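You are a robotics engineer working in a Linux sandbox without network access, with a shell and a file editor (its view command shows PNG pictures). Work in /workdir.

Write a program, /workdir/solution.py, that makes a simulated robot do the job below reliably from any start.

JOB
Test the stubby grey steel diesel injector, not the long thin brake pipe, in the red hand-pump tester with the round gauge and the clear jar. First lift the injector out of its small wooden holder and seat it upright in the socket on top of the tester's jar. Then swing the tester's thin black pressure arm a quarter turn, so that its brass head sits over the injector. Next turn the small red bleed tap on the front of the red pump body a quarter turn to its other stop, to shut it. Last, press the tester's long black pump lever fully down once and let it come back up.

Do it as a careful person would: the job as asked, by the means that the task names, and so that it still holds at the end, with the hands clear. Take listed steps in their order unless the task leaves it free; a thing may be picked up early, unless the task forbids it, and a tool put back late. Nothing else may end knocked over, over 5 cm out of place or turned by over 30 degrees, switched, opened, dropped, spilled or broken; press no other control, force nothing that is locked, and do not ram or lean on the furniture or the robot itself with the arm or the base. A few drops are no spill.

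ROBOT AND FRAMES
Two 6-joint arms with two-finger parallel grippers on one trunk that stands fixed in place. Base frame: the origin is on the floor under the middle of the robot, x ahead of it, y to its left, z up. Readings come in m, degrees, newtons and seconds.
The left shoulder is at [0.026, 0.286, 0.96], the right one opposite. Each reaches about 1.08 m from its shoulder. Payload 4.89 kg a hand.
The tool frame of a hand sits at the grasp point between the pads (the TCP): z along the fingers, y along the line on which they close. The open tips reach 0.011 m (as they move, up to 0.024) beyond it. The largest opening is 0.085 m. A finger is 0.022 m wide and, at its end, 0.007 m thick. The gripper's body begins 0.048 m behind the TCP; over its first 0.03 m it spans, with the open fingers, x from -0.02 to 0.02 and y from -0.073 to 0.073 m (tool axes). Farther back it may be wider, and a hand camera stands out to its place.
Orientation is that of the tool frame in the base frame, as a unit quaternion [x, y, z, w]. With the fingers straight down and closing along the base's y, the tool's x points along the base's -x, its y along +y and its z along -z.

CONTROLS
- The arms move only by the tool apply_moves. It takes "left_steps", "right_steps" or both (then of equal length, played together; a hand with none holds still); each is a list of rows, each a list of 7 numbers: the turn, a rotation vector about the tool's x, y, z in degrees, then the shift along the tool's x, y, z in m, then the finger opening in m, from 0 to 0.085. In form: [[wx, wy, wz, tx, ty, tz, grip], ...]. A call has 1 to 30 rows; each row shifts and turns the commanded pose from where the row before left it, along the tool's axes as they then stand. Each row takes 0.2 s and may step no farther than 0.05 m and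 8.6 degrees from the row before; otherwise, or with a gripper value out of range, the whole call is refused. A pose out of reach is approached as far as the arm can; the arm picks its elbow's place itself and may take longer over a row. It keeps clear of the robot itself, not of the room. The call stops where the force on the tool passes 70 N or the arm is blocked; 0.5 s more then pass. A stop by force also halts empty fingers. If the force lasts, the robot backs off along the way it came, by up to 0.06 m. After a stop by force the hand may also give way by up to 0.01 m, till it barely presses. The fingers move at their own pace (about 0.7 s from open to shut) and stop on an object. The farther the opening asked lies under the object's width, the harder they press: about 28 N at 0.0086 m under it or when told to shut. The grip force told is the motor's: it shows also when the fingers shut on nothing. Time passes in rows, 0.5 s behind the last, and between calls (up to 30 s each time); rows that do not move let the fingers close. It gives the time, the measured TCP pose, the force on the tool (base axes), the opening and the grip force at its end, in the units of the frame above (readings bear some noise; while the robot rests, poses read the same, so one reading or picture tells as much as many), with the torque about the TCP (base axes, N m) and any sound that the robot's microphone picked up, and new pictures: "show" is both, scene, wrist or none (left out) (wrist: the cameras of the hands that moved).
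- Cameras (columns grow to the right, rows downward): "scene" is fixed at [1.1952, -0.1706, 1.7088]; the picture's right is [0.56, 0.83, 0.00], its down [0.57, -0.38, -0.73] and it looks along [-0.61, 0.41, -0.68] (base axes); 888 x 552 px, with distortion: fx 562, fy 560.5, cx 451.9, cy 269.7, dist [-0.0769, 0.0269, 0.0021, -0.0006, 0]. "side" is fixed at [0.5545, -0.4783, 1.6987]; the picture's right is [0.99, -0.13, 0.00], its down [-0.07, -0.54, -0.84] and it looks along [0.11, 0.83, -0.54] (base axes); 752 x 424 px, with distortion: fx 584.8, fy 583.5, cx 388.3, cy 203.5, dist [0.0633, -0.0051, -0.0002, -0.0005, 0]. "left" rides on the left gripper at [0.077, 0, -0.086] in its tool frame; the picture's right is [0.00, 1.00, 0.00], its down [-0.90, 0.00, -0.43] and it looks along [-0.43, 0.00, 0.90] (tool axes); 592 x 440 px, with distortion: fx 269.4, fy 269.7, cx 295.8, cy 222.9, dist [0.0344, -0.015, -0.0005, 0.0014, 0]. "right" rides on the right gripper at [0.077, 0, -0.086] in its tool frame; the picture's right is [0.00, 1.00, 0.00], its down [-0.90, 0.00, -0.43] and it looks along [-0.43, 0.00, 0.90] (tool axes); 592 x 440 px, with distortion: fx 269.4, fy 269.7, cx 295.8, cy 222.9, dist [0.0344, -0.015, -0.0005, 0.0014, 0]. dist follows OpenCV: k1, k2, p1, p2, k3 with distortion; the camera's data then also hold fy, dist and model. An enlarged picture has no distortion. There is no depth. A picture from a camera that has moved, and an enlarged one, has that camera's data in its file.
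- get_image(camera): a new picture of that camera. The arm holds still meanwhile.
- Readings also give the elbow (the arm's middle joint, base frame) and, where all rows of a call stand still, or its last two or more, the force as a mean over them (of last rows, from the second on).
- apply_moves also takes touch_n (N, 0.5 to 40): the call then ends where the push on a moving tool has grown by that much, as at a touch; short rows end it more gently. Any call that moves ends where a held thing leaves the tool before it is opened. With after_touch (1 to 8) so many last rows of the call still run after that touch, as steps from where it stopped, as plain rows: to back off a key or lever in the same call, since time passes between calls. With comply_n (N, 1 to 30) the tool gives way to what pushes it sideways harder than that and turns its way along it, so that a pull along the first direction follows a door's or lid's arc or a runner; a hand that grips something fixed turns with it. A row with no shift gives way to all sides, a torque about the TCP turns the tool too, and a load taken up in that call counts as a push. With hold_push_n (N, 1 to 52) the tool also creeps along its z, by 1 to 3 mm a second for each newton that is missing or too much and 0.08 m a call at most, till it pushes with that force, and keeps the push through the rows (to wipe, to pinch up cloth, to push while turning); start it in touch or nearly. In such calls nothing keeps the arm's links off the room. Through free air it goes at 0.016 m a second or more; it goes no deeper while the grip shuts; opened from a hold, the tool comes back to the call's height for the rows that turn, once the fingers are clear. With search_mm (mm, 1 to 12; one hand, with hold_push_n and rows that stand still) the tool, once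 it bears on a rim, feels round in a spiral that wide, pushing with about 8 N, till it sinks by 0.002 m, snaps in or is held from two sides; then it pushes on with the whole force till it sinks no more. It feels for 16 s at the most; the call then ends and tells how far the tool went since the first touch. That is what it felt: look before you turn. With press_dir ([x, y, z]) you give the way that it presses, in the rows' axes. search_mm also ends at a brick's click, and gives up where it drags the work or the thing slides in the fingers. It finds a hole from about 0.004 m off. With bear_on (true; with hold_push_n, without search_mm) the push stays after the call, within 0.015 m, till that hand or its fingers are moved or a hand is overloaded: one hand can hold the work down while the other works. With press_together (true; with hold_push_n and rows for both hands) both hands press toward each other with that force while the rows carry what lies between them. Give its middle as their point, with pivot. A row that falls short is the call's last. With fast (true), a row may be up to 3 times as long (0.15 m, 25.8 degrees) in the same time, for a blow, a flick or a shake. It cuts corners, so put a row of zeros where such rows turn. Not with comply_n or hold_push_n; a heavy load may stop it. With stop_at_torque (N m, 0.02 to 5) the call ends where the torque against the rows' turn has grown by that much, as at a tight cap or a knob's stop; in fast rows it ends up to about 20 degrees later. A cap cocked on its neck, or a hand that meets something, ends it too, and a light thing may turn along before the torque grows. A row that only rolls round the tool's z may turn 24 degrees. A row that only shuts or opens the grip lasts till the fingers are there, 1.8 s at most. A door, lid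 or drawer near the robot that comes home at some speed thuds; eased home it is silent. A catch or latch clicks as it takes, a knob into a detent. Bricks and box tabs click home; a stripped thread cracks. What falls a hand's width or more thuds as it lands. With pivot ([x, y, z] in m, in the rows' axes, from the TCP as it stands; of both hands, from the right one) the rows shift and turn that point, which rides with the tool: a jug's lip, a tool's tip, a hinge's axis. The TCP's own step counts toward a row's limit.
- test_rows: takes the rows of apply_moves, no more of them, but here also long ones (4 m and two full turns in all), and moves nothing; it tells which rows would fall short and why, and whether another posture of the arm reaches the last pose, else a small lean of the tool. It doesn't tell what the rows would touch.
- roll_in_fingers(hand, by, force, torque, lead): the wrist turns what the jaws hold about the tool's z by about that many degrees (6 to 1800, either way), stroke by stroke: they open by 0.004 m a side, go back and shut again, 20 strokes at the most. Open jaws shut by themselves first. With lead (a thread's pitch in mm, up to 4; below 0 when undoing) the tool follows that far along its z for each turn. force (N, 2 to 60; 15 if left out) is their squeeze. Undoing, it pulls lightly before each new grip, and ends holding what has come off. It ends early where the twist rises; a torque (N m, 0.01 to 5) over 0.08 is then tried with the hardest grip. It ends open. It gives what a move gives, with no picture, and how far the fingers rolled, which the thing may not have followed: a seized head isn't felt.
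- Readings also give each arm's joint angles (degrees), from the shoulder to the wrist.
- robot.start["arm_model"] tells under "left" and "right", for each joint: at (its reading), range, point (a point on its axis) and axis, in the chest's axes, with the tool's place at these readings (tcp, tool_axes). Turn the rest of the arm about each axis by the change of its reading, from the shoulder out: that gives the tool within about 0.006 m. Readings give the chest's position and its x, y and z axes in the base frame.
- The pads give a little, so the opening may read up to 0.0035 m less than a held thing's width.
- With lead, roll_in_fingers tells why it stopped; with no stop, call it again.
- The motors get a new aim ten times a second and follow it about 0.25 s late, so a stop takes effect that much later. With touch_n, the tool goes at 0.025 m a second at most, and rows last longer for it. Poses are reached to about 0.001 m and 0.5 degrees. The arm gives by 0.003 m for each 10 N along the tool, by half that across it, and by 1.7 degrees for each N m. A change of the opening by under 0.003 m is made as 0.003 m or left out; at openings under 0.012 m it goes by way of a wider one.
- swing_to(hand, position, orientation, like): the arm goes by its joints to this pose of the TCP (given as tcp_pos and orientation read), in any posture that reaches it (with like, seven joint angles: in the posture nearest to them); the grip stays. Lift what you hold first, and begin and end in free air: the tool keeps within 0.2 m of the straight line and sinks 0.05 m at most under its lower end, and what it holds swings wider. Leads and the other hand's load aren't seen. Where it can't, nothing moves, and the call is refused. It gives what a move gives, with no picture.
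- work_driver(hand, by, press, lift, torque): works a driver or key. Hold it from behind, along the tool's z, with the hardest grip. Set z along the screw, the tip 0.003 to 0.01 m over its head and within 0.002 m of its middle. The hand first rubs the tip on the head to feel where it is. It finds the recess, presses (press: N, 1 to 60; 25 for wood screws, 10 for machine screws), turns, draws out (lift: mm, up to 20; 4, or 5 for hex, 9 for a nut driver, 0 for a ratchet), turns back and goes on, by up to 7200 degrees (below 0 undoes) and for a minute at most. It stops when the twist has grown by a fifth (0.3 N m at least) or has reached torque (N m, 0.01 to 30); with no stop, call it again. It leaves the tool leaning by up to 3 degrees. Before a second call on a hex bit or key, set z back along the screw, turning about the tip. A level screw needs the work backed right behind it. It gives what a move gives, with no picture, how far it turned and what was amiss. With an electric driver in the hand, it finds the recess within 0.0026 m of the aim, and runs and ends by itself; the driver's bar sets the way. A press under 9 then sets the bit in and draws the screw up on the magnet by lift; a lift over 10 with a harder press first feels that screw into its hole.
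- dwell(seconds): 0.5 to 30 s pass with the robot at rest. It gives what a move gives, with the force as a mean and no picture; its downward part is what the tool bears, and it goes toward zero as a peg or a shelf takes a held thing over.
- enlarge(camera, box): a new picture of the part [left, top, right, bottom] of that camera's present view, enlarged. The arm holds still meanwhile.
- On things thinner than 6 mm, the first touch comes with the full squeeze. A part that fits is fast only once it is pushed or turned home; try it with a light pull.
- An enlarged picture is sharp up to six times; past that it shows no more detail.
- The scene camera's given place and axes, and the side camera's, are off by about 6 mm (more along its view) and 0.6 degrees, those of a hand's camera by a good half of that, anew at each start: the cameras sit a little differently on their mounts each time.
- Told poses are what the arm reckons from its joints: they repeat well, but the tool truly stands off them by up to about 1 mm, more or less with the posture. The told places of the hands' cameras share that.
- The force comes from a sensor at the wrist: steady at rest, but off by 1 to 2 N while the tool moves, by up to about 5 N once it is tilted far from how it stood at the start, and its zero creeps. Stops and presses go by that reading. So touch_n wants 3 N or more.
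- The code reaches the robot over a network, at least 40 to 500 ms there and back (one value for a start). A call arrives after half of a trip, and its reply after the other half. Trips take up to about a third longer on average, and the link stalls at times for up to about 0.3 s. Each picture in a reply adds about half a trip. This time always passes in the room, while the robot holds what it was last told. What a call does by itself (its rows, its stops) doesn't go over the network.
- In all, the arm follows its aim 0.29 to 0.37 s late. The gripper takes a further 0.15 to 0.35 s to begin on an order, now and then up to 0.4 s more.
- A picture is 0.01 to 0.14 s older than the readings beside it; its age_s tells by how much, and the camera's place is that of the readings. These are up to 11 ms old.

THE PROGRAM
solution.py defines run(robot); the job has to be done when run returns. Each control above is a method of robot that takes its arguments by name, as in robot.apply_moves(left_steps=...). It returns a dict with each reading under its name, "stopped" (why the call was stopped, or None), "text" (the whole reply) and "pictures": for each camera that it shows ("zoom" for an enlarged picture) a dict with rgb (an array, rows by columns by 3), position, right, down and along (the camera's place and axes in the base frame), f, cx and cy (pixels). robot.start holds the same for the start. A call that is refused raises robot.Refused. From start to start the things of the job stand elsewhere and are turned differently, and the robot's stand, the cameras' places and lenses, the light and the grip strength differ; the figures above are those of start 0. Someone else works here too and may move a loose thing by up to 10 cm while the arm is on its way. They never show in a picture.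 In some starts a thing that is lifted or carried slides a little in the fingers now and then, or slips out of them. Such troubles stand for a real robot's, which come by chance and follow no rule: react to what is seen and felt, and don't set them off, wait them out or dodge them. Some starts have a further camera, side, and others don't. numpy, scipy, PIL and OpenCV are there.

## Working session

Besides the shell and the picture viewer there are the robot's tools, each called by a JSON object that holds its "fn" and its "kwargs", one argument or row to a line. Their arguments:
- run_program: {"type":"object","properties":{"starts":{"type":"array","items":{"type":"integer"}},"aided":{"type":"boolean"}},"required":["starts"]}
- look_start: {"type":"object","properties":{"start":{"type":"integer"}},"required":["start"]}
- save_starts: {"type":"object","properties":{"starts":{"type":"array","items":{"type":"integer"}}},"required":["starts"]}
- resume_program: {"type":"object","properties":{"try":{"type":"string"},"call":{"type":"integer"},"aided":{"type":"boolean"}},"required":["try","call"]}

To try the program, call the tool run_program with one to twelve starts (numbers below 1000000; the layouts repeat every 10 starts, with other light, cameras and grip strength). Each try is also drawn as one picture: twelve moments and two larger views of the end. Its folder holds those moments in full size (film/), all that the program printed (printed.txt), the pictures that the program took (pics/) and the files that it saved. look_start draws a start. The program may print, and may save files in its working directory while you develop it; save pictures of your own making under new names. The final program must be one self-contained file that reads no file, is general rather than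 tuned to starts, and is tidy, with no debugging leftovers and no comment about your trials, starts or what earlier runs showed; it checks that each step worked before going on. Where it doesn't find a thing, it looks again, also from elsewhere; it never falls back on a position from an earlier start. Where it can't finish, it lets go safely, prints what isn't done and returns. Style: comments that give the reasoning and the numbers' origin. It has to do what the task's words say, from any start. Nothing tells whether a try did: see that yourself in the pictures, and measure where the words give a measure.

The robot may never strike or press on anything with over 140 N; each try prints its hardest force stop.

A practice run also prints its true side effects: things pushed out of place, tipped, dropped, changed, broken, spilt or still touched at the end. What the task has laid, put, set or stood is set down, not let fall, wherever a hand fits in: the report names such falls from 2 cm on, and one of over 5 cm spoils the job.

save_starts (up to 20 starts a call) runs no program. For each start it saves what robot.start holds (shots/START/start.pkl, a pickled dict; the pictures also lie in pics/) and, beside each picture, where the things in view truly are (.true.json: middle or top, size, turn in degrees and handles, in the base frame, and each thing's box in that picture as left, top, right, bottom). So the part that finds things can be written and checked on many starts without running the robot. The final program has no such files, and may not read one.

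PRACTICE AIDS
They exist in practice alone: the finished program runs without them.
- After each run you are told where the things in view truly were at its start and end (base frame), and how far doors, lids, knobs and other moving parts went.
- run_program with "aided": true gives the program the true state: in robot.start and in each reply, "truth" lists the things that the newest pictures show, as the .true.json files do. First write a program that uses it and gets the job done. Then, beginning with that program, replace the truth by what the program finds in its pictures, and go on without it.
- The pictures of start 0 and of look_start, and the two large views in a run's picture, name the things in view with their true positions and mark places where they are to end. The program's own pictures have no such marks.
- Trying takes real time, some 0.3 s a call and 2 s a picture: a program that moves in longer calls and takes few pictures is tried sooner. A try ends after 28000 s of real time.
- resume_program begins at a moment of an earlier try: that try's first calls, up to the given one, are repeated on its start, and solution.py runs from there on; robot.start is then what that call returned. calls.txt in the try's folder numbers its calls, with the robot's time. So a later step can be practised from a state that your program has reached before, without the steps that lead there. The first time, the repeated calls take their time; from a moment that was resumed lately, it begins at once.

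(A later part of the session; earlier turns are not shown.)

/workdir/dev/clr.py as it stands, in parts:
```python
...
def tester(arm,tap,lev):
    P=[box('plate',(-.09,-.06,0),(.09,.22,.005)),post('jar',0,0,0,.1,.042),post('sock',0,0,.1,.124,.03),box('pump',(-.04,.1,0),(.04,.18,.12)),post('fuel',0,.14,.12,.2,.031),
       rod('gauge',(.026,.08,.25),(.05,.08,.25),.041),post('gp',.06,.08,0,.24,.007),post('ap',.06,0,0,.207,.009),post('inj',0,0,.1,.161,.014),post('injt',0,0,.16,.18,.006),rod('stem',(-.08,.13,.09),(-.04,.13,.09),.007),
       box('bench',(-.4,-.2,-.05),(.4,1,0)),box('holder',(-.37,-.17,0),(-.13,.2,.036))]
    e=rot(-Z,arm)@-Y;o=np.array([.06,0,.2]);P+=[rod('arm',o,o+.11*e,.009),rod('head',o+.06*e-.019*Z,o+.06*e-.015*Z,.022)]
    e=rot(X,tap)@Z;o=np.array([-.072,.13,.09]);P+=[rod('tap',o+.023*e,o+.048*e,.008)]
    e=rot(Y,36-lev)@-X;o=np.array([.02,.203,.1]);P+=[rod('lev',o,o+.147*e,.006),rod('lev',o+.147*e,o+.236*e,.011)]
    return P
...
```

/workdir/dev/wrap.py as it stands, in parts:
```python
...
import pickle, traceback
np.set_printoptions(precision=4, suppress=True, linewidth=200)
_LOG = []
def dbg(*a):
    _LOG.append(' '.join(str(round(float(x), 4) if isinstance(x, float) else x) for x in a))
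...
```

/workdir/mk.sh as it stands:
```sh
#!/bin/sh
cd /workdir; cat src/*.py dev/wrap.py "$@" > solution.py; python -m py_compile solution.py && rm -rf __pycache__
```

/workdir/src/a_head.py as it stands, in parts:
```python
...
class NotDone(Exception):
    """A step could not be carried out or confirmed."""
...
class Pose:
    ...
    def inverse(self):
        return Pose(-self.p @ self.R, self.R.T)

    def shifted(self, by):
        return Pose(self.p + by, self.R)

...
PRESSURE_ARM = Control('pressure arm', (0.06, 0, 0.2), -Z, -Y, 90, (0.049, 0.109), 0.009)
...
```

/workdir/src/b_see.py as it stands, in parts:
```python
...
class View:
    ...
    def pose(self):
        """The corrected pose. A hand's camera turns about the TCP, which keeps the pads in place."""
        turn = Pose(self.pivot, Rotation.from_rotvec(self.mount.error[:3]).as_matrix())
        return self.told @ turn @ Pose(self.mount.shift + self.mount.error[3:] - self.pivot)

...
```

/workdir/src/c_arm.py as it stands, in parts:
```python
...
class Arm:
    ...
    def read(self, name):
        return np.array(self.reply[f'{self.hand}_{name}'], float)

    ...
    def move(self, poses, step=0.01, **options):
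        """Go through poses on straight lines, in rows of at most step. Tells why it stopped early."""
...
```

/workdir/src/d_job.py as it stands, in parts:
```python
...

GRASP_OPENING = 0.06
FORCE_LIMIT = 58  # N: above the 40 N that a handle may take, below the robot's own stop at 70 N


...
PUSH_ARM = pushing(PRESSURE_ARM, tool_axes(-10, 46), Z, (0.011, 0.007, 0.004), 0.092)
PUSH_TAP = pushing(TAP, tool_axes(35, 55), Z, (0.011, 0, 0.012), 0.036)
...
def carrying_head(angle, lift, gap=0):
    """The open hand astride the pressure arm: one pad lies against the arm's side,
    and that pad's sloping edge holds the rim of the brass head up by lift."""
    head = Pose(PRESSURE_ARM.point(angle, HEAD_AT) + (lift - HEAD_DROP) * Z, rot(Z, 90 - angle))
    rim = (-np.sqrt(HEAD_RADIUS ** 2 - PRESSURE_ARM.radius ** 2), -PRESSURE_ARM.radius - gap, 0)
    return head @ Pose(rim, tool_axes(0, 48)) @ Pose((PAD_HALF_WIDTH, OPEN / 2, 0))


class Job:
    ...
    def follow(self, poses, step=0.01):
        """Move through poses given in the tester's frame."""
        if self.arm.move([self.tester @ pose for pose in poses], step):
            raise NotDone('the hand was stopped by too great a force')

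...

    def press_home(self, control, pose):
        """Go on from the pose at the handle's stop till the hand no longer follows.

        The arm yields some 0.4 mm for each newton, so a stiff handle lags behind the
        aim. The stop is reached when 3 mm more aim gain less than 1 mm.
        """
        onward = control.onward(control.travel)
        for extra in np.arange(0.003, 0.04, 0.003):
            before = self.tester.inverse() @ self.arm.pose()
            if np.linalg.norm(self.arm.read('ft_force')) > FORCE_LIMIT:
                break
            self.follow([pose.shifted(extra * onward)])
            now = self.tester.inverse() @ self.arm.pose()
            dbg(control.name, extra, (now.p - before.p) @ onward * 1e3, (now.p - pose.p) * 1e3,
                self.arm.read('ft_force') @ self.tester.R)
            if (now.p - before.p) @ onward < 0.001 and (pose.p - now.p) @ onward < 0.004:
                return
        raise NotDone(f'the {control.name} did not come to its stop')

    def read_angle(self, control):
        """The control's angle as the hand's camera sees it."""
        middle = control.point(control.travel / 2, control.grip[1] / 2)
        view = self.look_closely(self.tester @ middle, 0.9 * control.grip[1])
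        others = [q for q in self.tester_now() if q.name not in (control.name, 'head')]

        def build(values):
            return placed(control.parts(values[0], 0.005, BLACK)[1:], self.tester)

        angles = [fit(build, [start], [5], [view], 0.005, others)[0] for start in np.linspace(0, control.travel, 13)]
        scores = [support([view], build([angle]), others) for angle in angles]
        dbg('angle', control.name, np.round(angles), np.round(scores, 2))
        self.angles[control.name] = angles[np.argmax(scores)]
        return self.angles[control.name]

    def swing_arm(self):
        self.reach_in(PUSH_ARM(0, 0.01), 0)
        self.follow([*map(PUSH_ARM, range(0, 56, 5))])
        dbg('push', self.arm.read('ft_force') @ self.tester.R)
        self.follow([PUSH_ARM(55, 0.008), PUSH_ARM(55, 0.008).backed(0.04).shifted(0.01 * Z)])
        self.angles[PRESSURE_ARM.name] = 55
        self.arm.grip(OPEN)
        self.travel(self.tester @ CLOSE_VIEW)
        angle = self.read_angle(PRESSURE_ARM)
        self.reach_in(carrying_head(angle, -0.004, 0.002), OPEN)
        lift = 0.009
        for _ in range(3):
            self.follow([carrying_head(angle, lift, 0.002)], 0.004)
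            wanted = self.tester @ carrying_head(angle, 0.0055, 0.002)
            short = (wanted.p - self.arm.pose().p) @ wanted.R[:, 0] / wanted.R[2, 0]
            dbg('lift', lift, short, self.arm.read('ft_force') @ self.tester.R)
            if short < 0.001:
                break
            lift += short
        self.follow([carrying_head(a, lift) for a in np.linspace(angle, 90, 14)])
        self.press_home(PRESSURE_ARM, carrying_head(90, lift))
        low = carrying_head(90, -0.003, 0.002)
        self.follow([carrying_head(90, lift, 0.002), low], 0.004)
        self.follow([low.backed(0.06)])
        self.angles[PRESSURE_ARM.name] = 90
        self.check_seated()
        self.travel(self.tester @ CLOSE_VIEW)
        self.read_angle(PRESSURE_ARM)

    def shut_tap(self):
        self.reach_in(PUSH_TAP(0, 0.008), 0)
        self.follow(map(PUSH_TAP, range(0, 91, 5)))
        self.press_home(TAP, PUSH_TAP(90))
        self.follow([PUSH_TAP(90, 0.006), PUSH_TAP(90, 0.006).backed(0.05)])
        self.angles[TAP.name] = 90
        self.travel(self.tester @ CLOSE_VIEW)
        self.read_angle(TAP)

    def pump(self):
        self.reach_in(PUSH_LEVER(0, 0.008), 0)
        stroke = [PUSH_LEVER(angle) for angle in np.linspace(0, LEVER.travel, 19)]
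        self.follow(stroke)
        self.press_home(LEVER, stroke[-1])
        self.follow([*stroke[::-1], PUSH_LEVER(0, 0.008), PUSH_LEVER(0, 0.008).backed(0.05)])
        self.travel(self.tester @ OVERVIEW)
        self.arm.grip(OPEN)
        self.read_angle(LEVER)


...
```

{"fn": "run_program", "kwargs": {
  "starts": [0,6,4],
  "aided": true
}}

```text
start 0: the program ran to its end; ended at 154 s after 92 calls; force stops 0; side effects: none; picture: runs/008_start0/film.png
truly, at the start (base frame, m): diesel injector middle [0.7, 0.228, 0.912], turned 0.0 degrees; diesel nozzle tester holder top [0.92, 0.17, 0.96], turned -90.0 degrees; diesel nozzle tester pressure pipe middle [0.98, 0.111, 1.06], turned to 0.0 degrees (shut 0.0, open 90.0); diesel nozzle tester bleed tap middle [0.848, 0.3, 0.975], turned to 90.0 degrees (shut 0.0, open 90.0); diesel nozzle tester pump lever middle [0.836, 0.37, 1.037], turned to -0.0 degrees (shut 0.0, open 35.0)
truly, at the end (base frame, m): diesel injector middle [0.919, 0.17, 1.0], turned 0.0 degrees; diesel nozzle tester holder top [0.92, 0.17, 0.96], turned -90.0 degrees; diesel nozzle tester pressure pipe middle [0.921, 0.17, 1.06], turned to 90.0 degrees (shut 0.0, open 90.0); diesel nozzle tester bleed tap middle [0.848, 0.275, 0.95], turned to -0.0 degrees (shut 0.0, open 90.0); diesel nozzle tester pump lever middle [0.836, 0.37, 1.037], turned to -0.0 degrees (shut 0.0, open 35.0); diesel nozzle tester bar gauge needle middle [0.95, 0.261, 1.105], turned to 20.7 degrees (shut 0.0, open 270.0); diesel nozzle tester sealing head middle [0.92, 0.17, 1.045], slid to 0.0022 (shut 0.0, open 0.008); nozzle holder middle [0.7, 0.198, 0.878], turned -90.0 degrees
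truly, parts that move: diesel nozzle tester pressure pipe turns from 0 (shut) to 90 (open) degrees: 0 at the start, 0 to 90 on the way, 90 at the end; diesel nozzle tester bleed tap turns from 0 (shut) to 90 (open) degrees: 90 at the start, -0 to 90 on the way, -0 at the end; diesel nozzle tester pump lever turns from 0 (shut) to 35 (open) degrees: -0 at the start, -0 to 35 on the way, -0 at the end; diesel nozzle tester sealing head slides from 0 (shut) to 8 (open) mm: -0 at the start, -0 to 4.7 on the way, 2.2 at the end; diesel nozzle tester bar gauge needle turns from 0 (shut) to 270 (open) degrees: -0 at the start, -0 to 20.7 on the way, 20.7 at the end; springs drawer slides from 0 (shut) to 351 (open) mm: 0 at the start, 0 to 0 on the way, 0 at the end; pipe flaring press lever turns from 0 (shut) to 70 (open) degrees: -0 at the start, -0 to -0 on the way, -0 at the end; pipe flaring press punch slides from 0 (shut) to 44 (open) mm: -0 at the start, -0 to -0 on the way, -0 at the end

start 6: the program ran to its end; ended at 156 s after 91 calls; force stops 0; side effects: none; picture: runs/008_start6/film.png
truly, at the start (base frame, m): diesel injector middle [0.555, -0.413, 0.912], turned -45.0 degrees; diesel nozzle tester holder top [0.736, -0.495, 0.96], turned -135.0 degrees; diesel nozzle tester pressure pipe middle [0.736, -0.579, 1.06], turned to 0.0 degrees (shut 0.0, open 90.0); diesel nozzle tester bleed tap middle [0.777, -0.352, 0.975], turned to 90.0 degrees (shut 0.0, open 90.0); diesel nozzle tester pump lever middle [0.818, -0.293, 1.037], turned to -0.0 degrees (shut 0.0, open 35.0)
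truly, at the end (base frame, m): diesel injector middle [0.735, -0.495, 1.0], turned -45.0 degrees; diesel nozzle tester holder top [0.736, -0.495, 0.96], turned -135.0 degrees; diesel nozzle tester pressure pipe middle [0.736, -0.495, 1.06], turned to 90.0 degrees (shut 0.0, open 90.0); diesel nozzle tester bleed tap middle [0.759, -0.369, 0.95], turned to -0.0 degrees (shut 0.0, open 90.0); diesel nozzle tester pump lever middle [0.818, -0.293, 1.037], turned to -0.0 degrees (shut 0.0, open 35.0); diesel nozzle tester bar gauge needle middle [0.82, -0.452, 1.105], turned to 19.9 degrees (shut 0.0, open 270.0); diesel nozzle tester sealing head middle [0.736, -0.495, 1.045], slid to 0.0022 (shut 0.0, open 0.008); nozzle holder middle [0.534, -0.435, 0.878], turned -135.0 degrees
truly, parts that move: diesel nozzle tester pressure pipe turns from 0 (shut) to 90 (open) degrees: 0 at the start, 0 to 90 on the way, 90 at the end; diesel nozzle tester bleed tap turns from 0 (shut) to 90 (open) degrees: 90 at the start, -0 to 90 on the way, -0 at the end; diesel nozzle tester pump lever turns from 0 (shut) to 35 (open) degrees: -0 at the start, -0 to 35 on the way, -0 at the end; diesel nozzle tester sealing head slides from 0 (shut) to 8 (open) mm: -0 at the start, -0 to 5 on the way, 2.2 at the end; diesel nozzle tester bar gauge needle turns from 0 (shut) to 270 (open) degrees: -0 at the start, -0 to 19.9 on the way, 19.9 at the end; springs drawer slides from 0 (shut) to 351 (open) mm: 0 at the start, 0 to 0 on the way, 0 at the end; pipe flaring press lever turns from 0 (shut) to 70 (open) degrees: -0 at the start, -0 to -0 on the way, -0 at the end; pipe flaring press punch slides from 0 (shut) to 44 (open) mm: -0 at the start, -0 to -0 on the way, -0 at the end

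start 4: the program ran to its end; ended at 170 s after 95 calls; force stops 0; side effects: none; picture: runs/008_start4/film.png
truly, at the start (base frame, m): diesel injector middle [0.61, 0.026, 0.912], turned -45.0 degrees; diesel nozzle tester holder top [0.841, -0.106, 0.96], turned -135.0 degrees; diesel nozzle tester pressure pipe middle [0.842, -0.19, 1.06], turned to 0.0 degrees (shut 0.0, open 90.0); diesel nozzle tester bleed tap middle [0.882, 0.037, 0.975], turned to 90.0 degrees (shut 0.0, open 90.0); diesel nozzle tester pump lever middle [0.924, 0.095, 1.037], turned to -0.0 degrees (shut 0.0, open 35.0)
truly, at the end (base frame, m): diesel injector middle [0.84, -0.106, 1.0], turned -45.0 degrees; diesel nozzle tester holder top [0.841, -0.106, 0.96], turned -135.0 degrees; diesel nozzle tester pressure pipe middle [0.842, -0.107, 1.06], turned to 90.0 degrees (shut 0.0, open 90.0); diesel nozzle tester bleed tap middle [0.865, 0.019, 0.95], turned to -0.0 degrees (shut 0.0, open 90.0); diesel nozzle tester pump lever middle [0.924, 0.095, 1.037], turned to -0.0 degrees (shut 0.0, open 35.0); diesel nozzle tester bar gauge needle middle [0.926, -0.063, 1.105], turned to 20.9 degrees (shut 0.0, open 270.0); diesel nozzle tester sealing head middle [0.841, -0.106, 1.045], slid to 0.0022 (shut 0.0, open 0.008); nozzle holder middle [0.589, 0.005, 0.878], turned -135.0 degrees
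truly, parts that move: diesel nozzle tester pressure pipe turns from 0 (shut) to 90 (open) degrees: 0 at the start, 0 to 90 on the way, 90 at the end; diesel nozzle tester bleed tap turns from 0 (shut) to 90 (open) degrees: 90 at the start, -0 to 90 on the way, -0 at the end; diesel nozzle tester pump lever turns from 0 (shut) to 35 (open) degrees: -0 at the start, -0 to 35 on the way, -0 at the end; diesel nozzle tester bar gauge needle turns from 0 (shut) to 270 (open) degrees: -0 at the start, -0 to 20.9 on the way, 20.9 at the end; diesel nozzle tester sealing head slides from 0 (shut) to 8 (open) mm: -0 at the start, -0 to 5.1 on the way, 2.2 at the end; springs drawer slides from 0 (shut) to 351 (open) mm: 0 at the start, 0 to 0 on the way, 0 at the end; pipe flaring press lever turns from 0 (shut) to 70 (open) degrees: -0 at the start, -0 to -0 on the way, -0 at the end; pipe flaring press punch slides from 0 (shut) to 44 (open) mm: -0 at the start, -0 to -0 on the way, -0 at the end
```

```bash
cd /workdir; cat runs/008_start0/log.txt runs/008_start6/log.txt; grep -v -e angle runs/008_start4/log.txt; grep -v truth runs/008_start0/moves.txt | cut -c1-110
```

```text
tester [0.9198 0.1708 0.8596] -0.1003 0.81544065
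holder [(np.float32(0.8289507), array([0.7   , 0.2284, 0.8717])), (np.float32(0.24538861), array([0.7001, 0.1684, 0.8716]))]
close [0.7003 0.2283 0.8713] 0.83286154
at 0.6594435
held [1.1039 0.0312 0.2579] [-0.1373 -0.9877 -0.    ] 0.89436775
held [1.1165 0.3036 0.279 ] [-0.0058 -0.8809 -0.    ] 0.9064523
foot [0.0003 0.     0.0999]
seated [ 1.4123  0.1706 -0.3154] [-0.0667 -0.9972  0.    ] 0.9969389
push [ 3.8103 -5.8933  3.4   ]
angle pressure arm [-2. 12. 17. 18. 27. 42. 50. 50. 60. 68. 75. 81. 90.] [0.46 0.24 0.31 0.23 0.18 0.28 0.8  0.82 0.21 0.26 0.43 0.37 0.25]
lift 0.009 0.0019 [ 1.4009 -0.4975 -7.8   ]
lift 0.0109 0.0003 [ 2.3023 -1.296  -9.2   ]
pressure arm 0.003 2.2002 [-2.7819 -2.2396 -4.2179] [ -8.6873  -7.2152 -12.1   ]
pressure arm 0.006 2.4991 [-3.2862  0.2595 -4.1179] [ -9.0835  -9.4159 -12.7   ]
pressure arm 0.009 0.2 [-3.2866  0.4595 -4.0179] [ -8.1742 -14.7143 -12.6001]
seated [ 1.0952 -0.1146 -0.2562] [-0.243  -0.1731 -0.    ] 0.90455747
angle pressure arm [-2. 12. 17. 23. 30. 39. 45. 51. 61. 66. 75. 80. 90.] [0.55 0.25 0.35 0.22 0.15 0.19 0.17 0.2  0.16 0.15 0.33 0.29 0.86]
bleed tap 0.003 2.4 [-0.4521 -0.9868  1.9951] [5.3924 4.3094 6.    ]
bleed tap 0.006 2.9 [-0.0516 -1.2861 -0.9049] [4.4947 3.0079 5.8   ]
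bleed tap 0.009 1.6 [-0.051  -1.5861 -2.5049] [6.2965 2.011  8.9   ]
bleed tap 0.012 0.0 [-0.151  -1.5863 -2.5049] [ 6.295  2.811 14.7  ]
angle bleed tap [ 5.  5. 24. 25. 31. 38. 40. 51. 57. 68. 85. 91. 95.] [0.06 0.06 0.25 0.27 0.18 0.39 0.47 0.27 0.26 0.08 0.21 0.69 0.54]
pump lever 0.003 2.6031 [ 0.8179 -1.0315  9.7886] [ 4.1975  1.4073 18.4   ]
pump lever 0.006 2.7066 [ 0.418  -1.1322  7.0886] [ 3.5961  2.2063 19.4   ]
!! 83 t=136.8 rows=1 [0.7222, 0.3729, 1.0033] F=[2.2, 2.5, 19.4] w=0.0  ['heard: thud']
pump lever 0.009 3.5064 [ 0.0182 -1.2329  3.5886] [ 2.1956  2.5038 19.4   ]
pump lever 0.012 2.8031 [-0.1814 -1.4333  0.7886] [ 1.6949  2.9029 20.    ]
pump lever 0.015 2.6048 [-0.4818 -1.2338 -1.8114] [ 1.6952  2.7029 20.2   ]
pump lever 0.018 0.2017 [-0.5818 -1.2339 -2.0114] [ 1.195   2.8021 26.    ]
angle pump lever [-0.  4.  6.  8. 12. 14. 16. 20. 24. 26. 27. 33. 36.] [0.64 0.22 0.15 0.17 0.1  0.22 0.13 0.06 0.07 0.08 0.06 0.02 0.03]
fmax 26.1779 time 152.8 calls 92
tester [ 0.7357 -0.4948  0.8599] -45.0106 0.75517845
holder [(np.float32(0.15798266), array([ 0.5134, -0.4564,  0.8719])), (np.float32(0.8284205), array([ 0.5557, -0.4141,  0.8717]))]
close [ 0.5556 -0.4146  0.8714] 0.75888157
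at 0.59745955
held [ 1.1324 -0.5381  0.7754] [ 0.0186 -1.2668  0.    ] 0.934587
held [ 1.4769 -0.6733  0.7797] [ 0.0122 -1.2618  0.    ] 0.89808524
foot [ 0.0008 -0.      0.0992]
seated [ 1.1724 -0.4517 -0.3251] [ 0.0431 -0.7362 -0.    ] 0.9691348
push [  6.8623 -17.8885  12.    ]
angle pressure arm [-5.  5. 17. 21. 32. 38. 46. 54. 61. 68. 75. 80. 90.] [0.28 0.36 0.2  0.23 0.22 0.28 0.84 0.24 0.28 0.25 0.39 0.45 0.21]
lift 0.009 0.0012 [ -0.7767  -6.0105 -10.5   ]
lift 0.0102 0.0003 [ -0.5646  -6.0812 -11.4   ]
pressure arm 0.003 2.5455 [-2.0749 -3.4274 -3.5587] [-10.8148 -21.2859 -10.    ]
pressure arm 0.006 4.1011 [-2.6413  0.6737 -3.9587] [-11.9463 -20.4376 -10.2   ]
pressure arm 0.009 0.2121 [-2.5706  0.8859 -3.9587] [-13.9955 -28.1454 -10.1   ]
seated [ 1.6272 -0.5403  0.0495] [-0.2908 -0.6842 -0.    ] 0.8597612
angle pressure arm [-5.  5. 16. 24. 29. 40. 47. 52. 59. 66. 75. 80. 90.] [0.35 0.4  0.16 0.26 0.2  0.19 0.23 0.17 0.13 0.19 0.31 0.31 0.82]
bleed tap 0.003 3.1 [ 0.0934 -0.8918  0.5348] [ 0.5661 -2.2626  4.9   ]
bleed tap 0.006 2.7 [ 0.447  -1.2453 -2.1652] [ 0.8489 -2.1212  5.2   ]
bleed tap 0.009 0.9 [ 0.3764 -1.5989 -3.0652] [ 2.0512 -2.8988  9.5   ]
angle bleed tap [ 5.  5. 17. 25. 27. 38. 40. 52. 57. 61. 84. 91. 91.] [0.07 0.07 0.13 0.21 0.22 0.38 0.44 0.25 0.3  0.19 0.2  0.76 0.76]
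pump lever 0.003 3.2044 [ 1.0906 -1.4143  8.6289] [ 4.5261 -2.969  19.9   ]
pump lever 0.006 2.907 [ 0.6663 -1.2729  5.7289] [ 2.264  -6.3636 20.8   ]
!! 82 t=138.3 rows=1 [0.7386, -0.2126, 1.0031] F=[-3.1, -4.4, 20.8] w=0.0  ['heard: thud']
pump lever 0.009 2.6045 [ 0.3834 -1.4144  3.1289] [ 0.9203 -5.3032 20.8   ]
pump lever 0.012 2.7058 [ 0.0299 -1.4852  0.4289] [ 0.7083 -6.081  21.6   ]
pump lever 0.015 2.1046 [-0.253  -1.3438 -1.6711] [ 1.1325 -5.6567 23.7   ]
pump lever 0.018 0.0012 [-0.3237 -1.4145 -1.6711] [ 1.1327 -6.7881 29.5   ]
angle pump lever [-0.  3.  7.  9. 13. 14. 20. 20. 24. 26. 26. 32. 36.] [0.65 0.15 0.2  0.13 0.11 0.15 0.05 0.04 0.06 0.07 0.07 0.02 0.03]
fmax 33.0159 time 154.0 calls 91
tester [ 0.8415 -0.1062  0.8603] -45.0566 0.8220289
holder [(np.float32(0.8182503), array([0.6108, 0.0254, 0.8723])), (np.float32(0.12413751), array([ 0.5685, -0.017 ,  0.8724]))]
close [0.6103 0.0256 0.8712] 0.82639086
at 0.5915236
held [ 0.8276 -0.14    0.499 ] [-0.0493 -1.0508 -0.    ] 0.929991
held [1.3382 0.169  0.6003] [-0.0173 -1.0096 -0.    ] 0.9002564
foot [-0.0005 -0.001   0.0992]
seated [-0.2114 -0.8995 -0.6437] [-0.047  -0.0731  0.    ] 0.99500585
push [  6.2375 -15.1259   6.8   ]
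lift 0.009 0.0021 [ 1.4877 -2.7562 -8.5   ]
lift 0.0111 0.0008 [ 1.6288 -2.4733 -9.8   ]
pressure arm 0.003 1.5556 [-2.6788 -6.7257 -3.8865] [-10.6593 -18.1832  -9.7   ]
pressure arm 0.006 2.9696 [-2.9646 -3.7561 -3.6864] [-12.1436 -18.821  -10.6   ]
pressure arm 0.009 2.1213 [-2.9667 -1.6348 -3.3864] [-14.7559 -22.8541 -11.0001]
pressure arm 0.012 0.0709 [-2.7547 -1.5639 -3.3864] [-13.4784 -27.6612 -11.5001]
seated [ 1.5829 -1.1342 -0.4945] [ 0.2384 -0.2369 -0.    ] 0.9301248
bleed tap 0.003 2.7 [-0.4204 -1.6751  1.0905] [2.2615 1.275  5.9   ]
bleed tap 0.006 2.7 [-0.2079 -2.0285 -1.6095] [4.737  0.6411 6.1   ]
bleed tap 0.009 1.3 [-0.2785 -2.0992 -2.9095] [ 3.6782 -1.2692  8.5   ]
bleed tap 0.012 0.0 [-0.4199 -2.0994 -2.9095] [ 6.1517  0.0768 13.5   ]
pump lever 0.003 2.7045 [ 1.5468 -0.5325 10.8841] [ 6.1526 -0.7718 19.9   ]
pump lever 0.006 2.6008 [ 1.4759 -0.3204  8.2841] [ 3.3255 -2.1888 20.3   ]
pump lever 0.009 3.4081 [ 0.981  -0.3916  4.8841] [ 3.1844 -2.4718 21.2   ]
!! 86 t=151.2 rows=1 [0.8453, 0.1766, 1.0028] F=[1.8, -1.8, 21.3] w=0.0  ['heard: thud']
pump lever 0.012 2.5095 [ 0.4155 -0.5336  2.3841] [ 2.5455  0.0025 21.3   ]
pump lever 0.015 2.8008 [ 0.3447 -0.4629 -0.4159] [ 2.1216 -0.2808 21.6   ]
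pump lever 0.018 1.701 [ 0.2742 -0.6751 -2.1159] [ 2.2634 -0.7049 24.    ]
pump lever 0.021 0.1012 [ 0.2036 -0.7459 -2.2159] [ 2.2639 -1.2706 29.6   ]
fmax 32.849 time 167.5 calls 95
1 t=8.8 rows=16 [0.7023, 0.2063, 1.2294] F=[-0.5, 0.0, -1.0] w=0.0853  
4 t=12.9 rows=9 [0.8224, 0.1755, 1.1296] F=[1.6, 2.8, -0.1] w=0.0853  
7 t=17.8 rows=9 [0.6994, 0.2009, 1.2295] F=[0.0, 0.9, -0.1] w=0.0853  
13 t=26.4 rows=14 [0.6994, 0.228, 0.991] F=[0.1, 1.7, -1.8] w=0.0853  
14 t=27.7 rows=1 [0.6994, 0.228, 0.991] F=[0.0, 1.7, -1.4] w=0.0605  
17 t=32.5 rows=8 [0.6993, 0.2282, 0.9254] F=[0.2, 2.0, -1.8] w=0.0605  
20 t=35.6 rows=1 [0.6993, 0.2282, 0.9253] F=[0.1, 2.1, -2.0] w=0.0253  
21 t=37.4 rows=5 [0.6995, 0.2282, 0.9653] F=[0.1, 2.3, -4.2] w=0.0253  
25 t=44.8 rows=25 [0.9183, 0.1707, 1.0626] F=[-0.5, 2.4, -3.8] w=0.0253  
29 t=47.5 rows=2 [0.9186, 0.1711, 1.0436] F=[-0.1, 2.4, -3.8] w=0.0253  
30 t=50.9 rows=12 [0.919, 0.1707, 1.0135] F=[0.8, 1.9, -1.4] w=0.0253 stopped in row 12 (left hand): the force
31 t=52.3 rows=1 [0.919, 0.1707, 1.0135] F=[0.4, 2.4, -1.7] w=0.0508  
32 t=53.9 rows=4 [0.8891, 0.171, 1.0851] F=[0.3, 2.2, -2.4] w=0.0508  
36 t=57.5 rows=1 [0.8892, 0.171, 1.0853] F=[0.6, 2.0, -2.1] w=0.0  
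37 t=59.2 rows=4 [0.9623, 0.0769, 1.1201] F=[0.0, 2.2, -3.1] w=0.0  
38 t=61.2 rows=6 [0.9976, 0.0711, 1.0846] F=[-0.3, 2.1, -3.4] w=0.0  
39 t=64.4 rows=12 [0.912, 0.1005, 1.08] F=[3.8, -5.9, 3.4] w=0.0  
40 t=66.5 rows=6 [0.8878, 0.1037, 1.118] F=[-0.6, 2.3, -3.0] w=0.0  
41 t=68.4 rows=1 [0.8878, 0.1036, 1.1181] F=[-0.6, 2.0, -3.0] w=0.0853  
42 t=70.9 rows=8 [0.8199, 0.1716, 1.1306] F=[1.7, 2.9, -0.8] w=0.0853  
46 t=73.8 rows=1 [0.8199, 0.1714, 1.1303] F=[1.5, 2.9, -0.7] w=0.0853  
47 t=75.5 rows=4 [0.8641, 0.1149, 1.0669] F=[2.0, 4.0, -0.5] w=0.0853  
48 t=77.5 rows=6 [0.8922, 0.1386, 1.0337] F=[2.0, 4.0, 0.5] w=0.0853  
49 t=79.1 rows=4 [0.8922, 0.137, 1.0423] F=[1.4, -0.5, -7.8] w=0.0853  
50 t=80.0 rows=1 [0.8924, 0.1371, 1.0437] F=[2.3, -1.3, -9.2] w=0.0853  
51 t=83.6 rows=14 [0.8895, 0.1999, 1.0446] F=[-6.8, -5.1, -11.0] w=0.0855  
52 t=84.6 rows=1 [0.8896, 0.2021, 1.0441] F=[-8.7, -7.2, -12.1] w=0.0855  
53 t=85.6 rows=1 [0.8891, 0.2046, 1.0442] F=[-9.1, -9.4, -12.7] w=0.0855  
54 t=86.6 rows=1 [0.8891, 0.2048, 1.0443] F=[-8.2, -14.7, -12.6] w=0.0855  
55 t=88.8 rows=7 [0.8917, 0.202, 1.0352] F=[0.7, 3.0, -2.5] w=0.0848  
56 t=90.8 rows=6 [0.8475, 0.2017, 1.0751] F=[0.6, 2.7, -2.8] w=0.0848  
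60 t=95.2 rows=10 [0.8198, 0.1706, 1.1309] F=[1.6, 3.3, -0.9] w=0.0853  
64 t=99.1 rows=1 [0.8198, 0.1705, 1.1309] F=[1.5, 3.1, -0.6] w=0.0  
65 t=102.0 rows=10 [0.7979, 0.2943, 1.0318] F=[2.4, 4.0, -0.7] w=0.0  
66 t=104.0 rows=6 [0.8316, 0.3174, 1.0019] F=[2.3, 4.1, -0.6] w=0.0  
67 t=108.7 rows=19 [0.8517, 0.2625, 0.9781] F=[3.2, 5.4, 4.4] w=0.0  
68 t=109.6 rows=1 [0.8516, 0.2619, 0.9757] F=[5.4, 4.3, 6.0] w=0.0  
69 t=110.6 rows=1 [0.852, 0.2616, 0.9728] F=[4.5, 3.0, 5.8] w=0.0  
70 t=111.6 rows=1 [0.852, 0.2613, 0.9712] F=[6.3, 2.0, 8.9] w=0.0  
71 t=112.6 rows=1 [0.8519, 0.2613, 0.9712] F=[6.3, 2.8, 14.7] w=0.0  
72 t=115.0 rows=8 [0.822, 0.2381, 1.008] F=[2.6, 4.2, -0.9] w=0.0  
73 t=117.7 rows=9 [0.8192, 0.17, 1.1303] F=[1.4, 3.3, -1.3] w=0.0  
77 t=120.7 rows=1 [0.8193, 0.17, 1.1303] F=[1.3, 3.2, -1.2] w=0.0  
78 t=127.3 rows=28 [0.7595, 0.3728, 1.174] F=[-0.1, 1.4, -1.5] w=0.0  
79 t=129.3 rows=6 [0.7762, 0.3728, 1.1272] F=[0.2, 1.3, -1.3] w=0.0  
80 t=133.9 rows=19 [0.7232, 0.3732, 1.0121] F=[4.3, 2.4, 18.5] w=0.0  
81 t=134.9 rows=1 [0.723, 0.3731, 1.0095] F=[4.2, 1.4, 18.4] w=0.0  
82 t=135.9 rows=1 [0.7226, 0.373, 1.0068] F=[3.6, 2.2, 19.4] w=0.0  
83 t=136.8 rows=1 [0.7222, 0.3729, 1.0033] F=[2.2, 2.5, 19.4] w=0.0  ['heard: thud']
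84 t=137.8 rows=1 [0.722, 0.3727, 1.0005] F=[1.7, 2.9, 20.0] w=0.0  
85 t=138.8 rows=1 [0.7217, 0.3729, 0.9979] F=[1.7, 2.7, 20.2] w=0.0  
86 t=139.8 rows=1 [0.7216, 0.3729, 0.9977] F=[1.2, 2.8, 26.0] w=0.0  
87 t=146.0 rows=27 [0.7588, 0.3729, 1.174] F=[0.1, 1.4, -1.7] w=0.0  
88 t=150.8 rows=19 [0.6991, 0.1996, 1.2305] F=[-0.3, 0.9, -1.1] w=0.0  
89 t=152.8 rows=1 [0.699, 0.1995, 1.2305] F=[0.1, 0.6, -0.8] w=0.0853  
```

View /workdir/runs/008_start6/film.png

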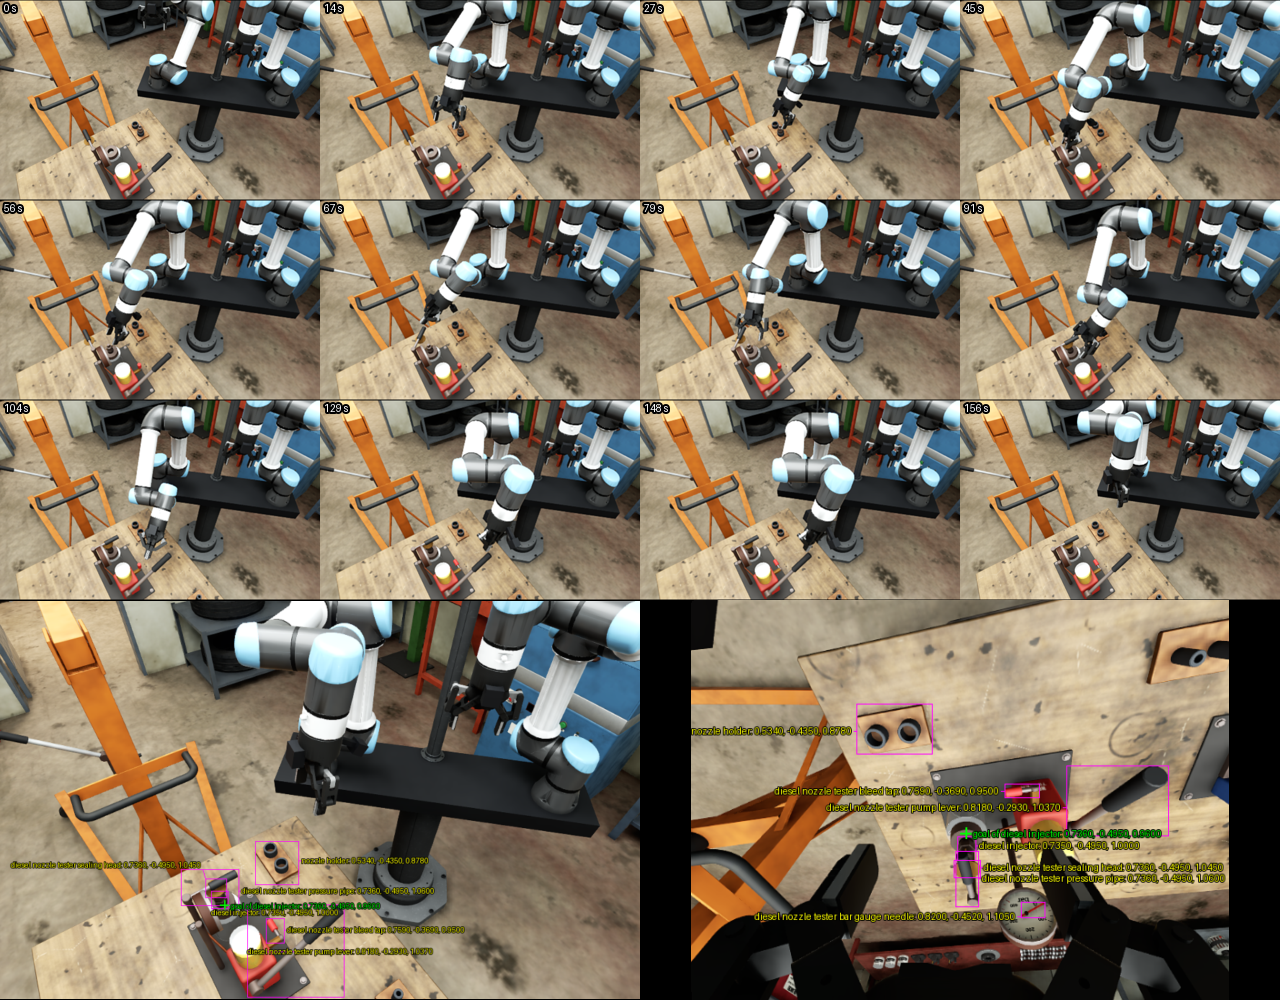

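```bash
cd /workdir && python - <<'EOF'
s=open('src/d_job.py').read()
old=s[s.index("    def press_home"):s.index("    def read_angle")]
new='''    def drive(self, poses):
        """Follow poses against a handle's resistance.

        The arm yields some 0.4 mm for each newton. So that a stiff handle does not turn
        the fingers aside, the aim leads by what the arm last yielded.
        """
        for first in range(0, len(poses), 3):
            if np.linalg.norm(self.arm.read('ft_force')) > FORCE_LIMIT:
                raise NotDone('a handle does not give way')
            yielded = (self.arm.aim.p - self.arm.pose().p) @ self.tester.R
            self.follow([pose.shifted(yielded) for pose in poses[first:first + 3]], 0.006)
            dbg('  drive', yielded * 1e3, ((self.tester.inverse() @ self.arm.pose()).p - poses[first:first + 3][-1].p) * 1e3, self.arm.read('ft_force') @ self.tester.R)

    def press_home(self, control, end):
        """Ease a handle against its stop, near the pose end: there 3 mm more aim gain under 1 mm."""
        arm, onward = self.arm, self.tester.R @ control.onward(control.travel)
        for _ in range(8):
            before = arm.pose().p
            if np.linalg.norm(arm.read('ft_force')) > FORCE_LIMIT or arm.move([arm.aim.shifted(0.003 * onward)], 0.001):
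                break
            dbg(control.name, (arm.pose().p - before) @ onward * 1e3, (arm.pose().p - self.tester @ end.p) @ self.tester.R * 1e3, arm.read('ft_force') @ self.tester.R)
            if (arm.pose().p - before) @ onward < 0.001 and (self.tester @ end.p - arm.pose().p) @ onward < 0.005:
                return
        raise NotDone(f'the {control.name} did not come to its stop')

'''
s=s.replace(old,new)
s=s.replace("""        self.follow([*map(PUSH_ARM, range(0, 56, 5))])
        dbg('push', self.arm.read('ft_force') @ self.tester.R)
""","""        self.drive([PUSH_ARM(angle) for angle in np.linspace(0, 55, 15)])
""")
old=s[s.index("        lift = 0.009"):s.index("        self.follow([low.backed")]
new='''        self.drive([carrying_head(angle, lift, 0.002) for lift in np.minimum(np.arange(1, 10) * 0.002, HEAD_LIFT)])
        self.drive([carrying_head(a, HEAD_LIFT) for a in np.linspace(angle, 90, 15)])
        self.press_home(PRESSURE_ARM, carrying_head(90, HEAD_LIFT))
        low = carrying_head(90, -0.003, 0.002)
        self.follow([carrying_head(90, HEAD_LIFT, 0.002), low], 0.003)
'''
s=s.replace(old,new)
s=s.replace("self.follow(map(PUSH_TAP, range(0, 91, 5)))","self.drive([PUSH_TAP(angle) for angle in np.linspace(0, 90, 15)])")
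s=s.replace("LEVER.travel, 19)]\n        self.follow(stroke)","LEVER.travel, 18)]\n        self.drive(stroke)")
s=s.replace("GRASP_OPENING = 0.06\n","GRASP_OPENING = 0.06\nHEAD_LIFT = 0.006\n")
open('src/d_job.py','w').write(s)
EOF
sed -i 's/precision=4/precision=4/' dev/wrap.py; ./mk.sh
```

```text
(no output)
```

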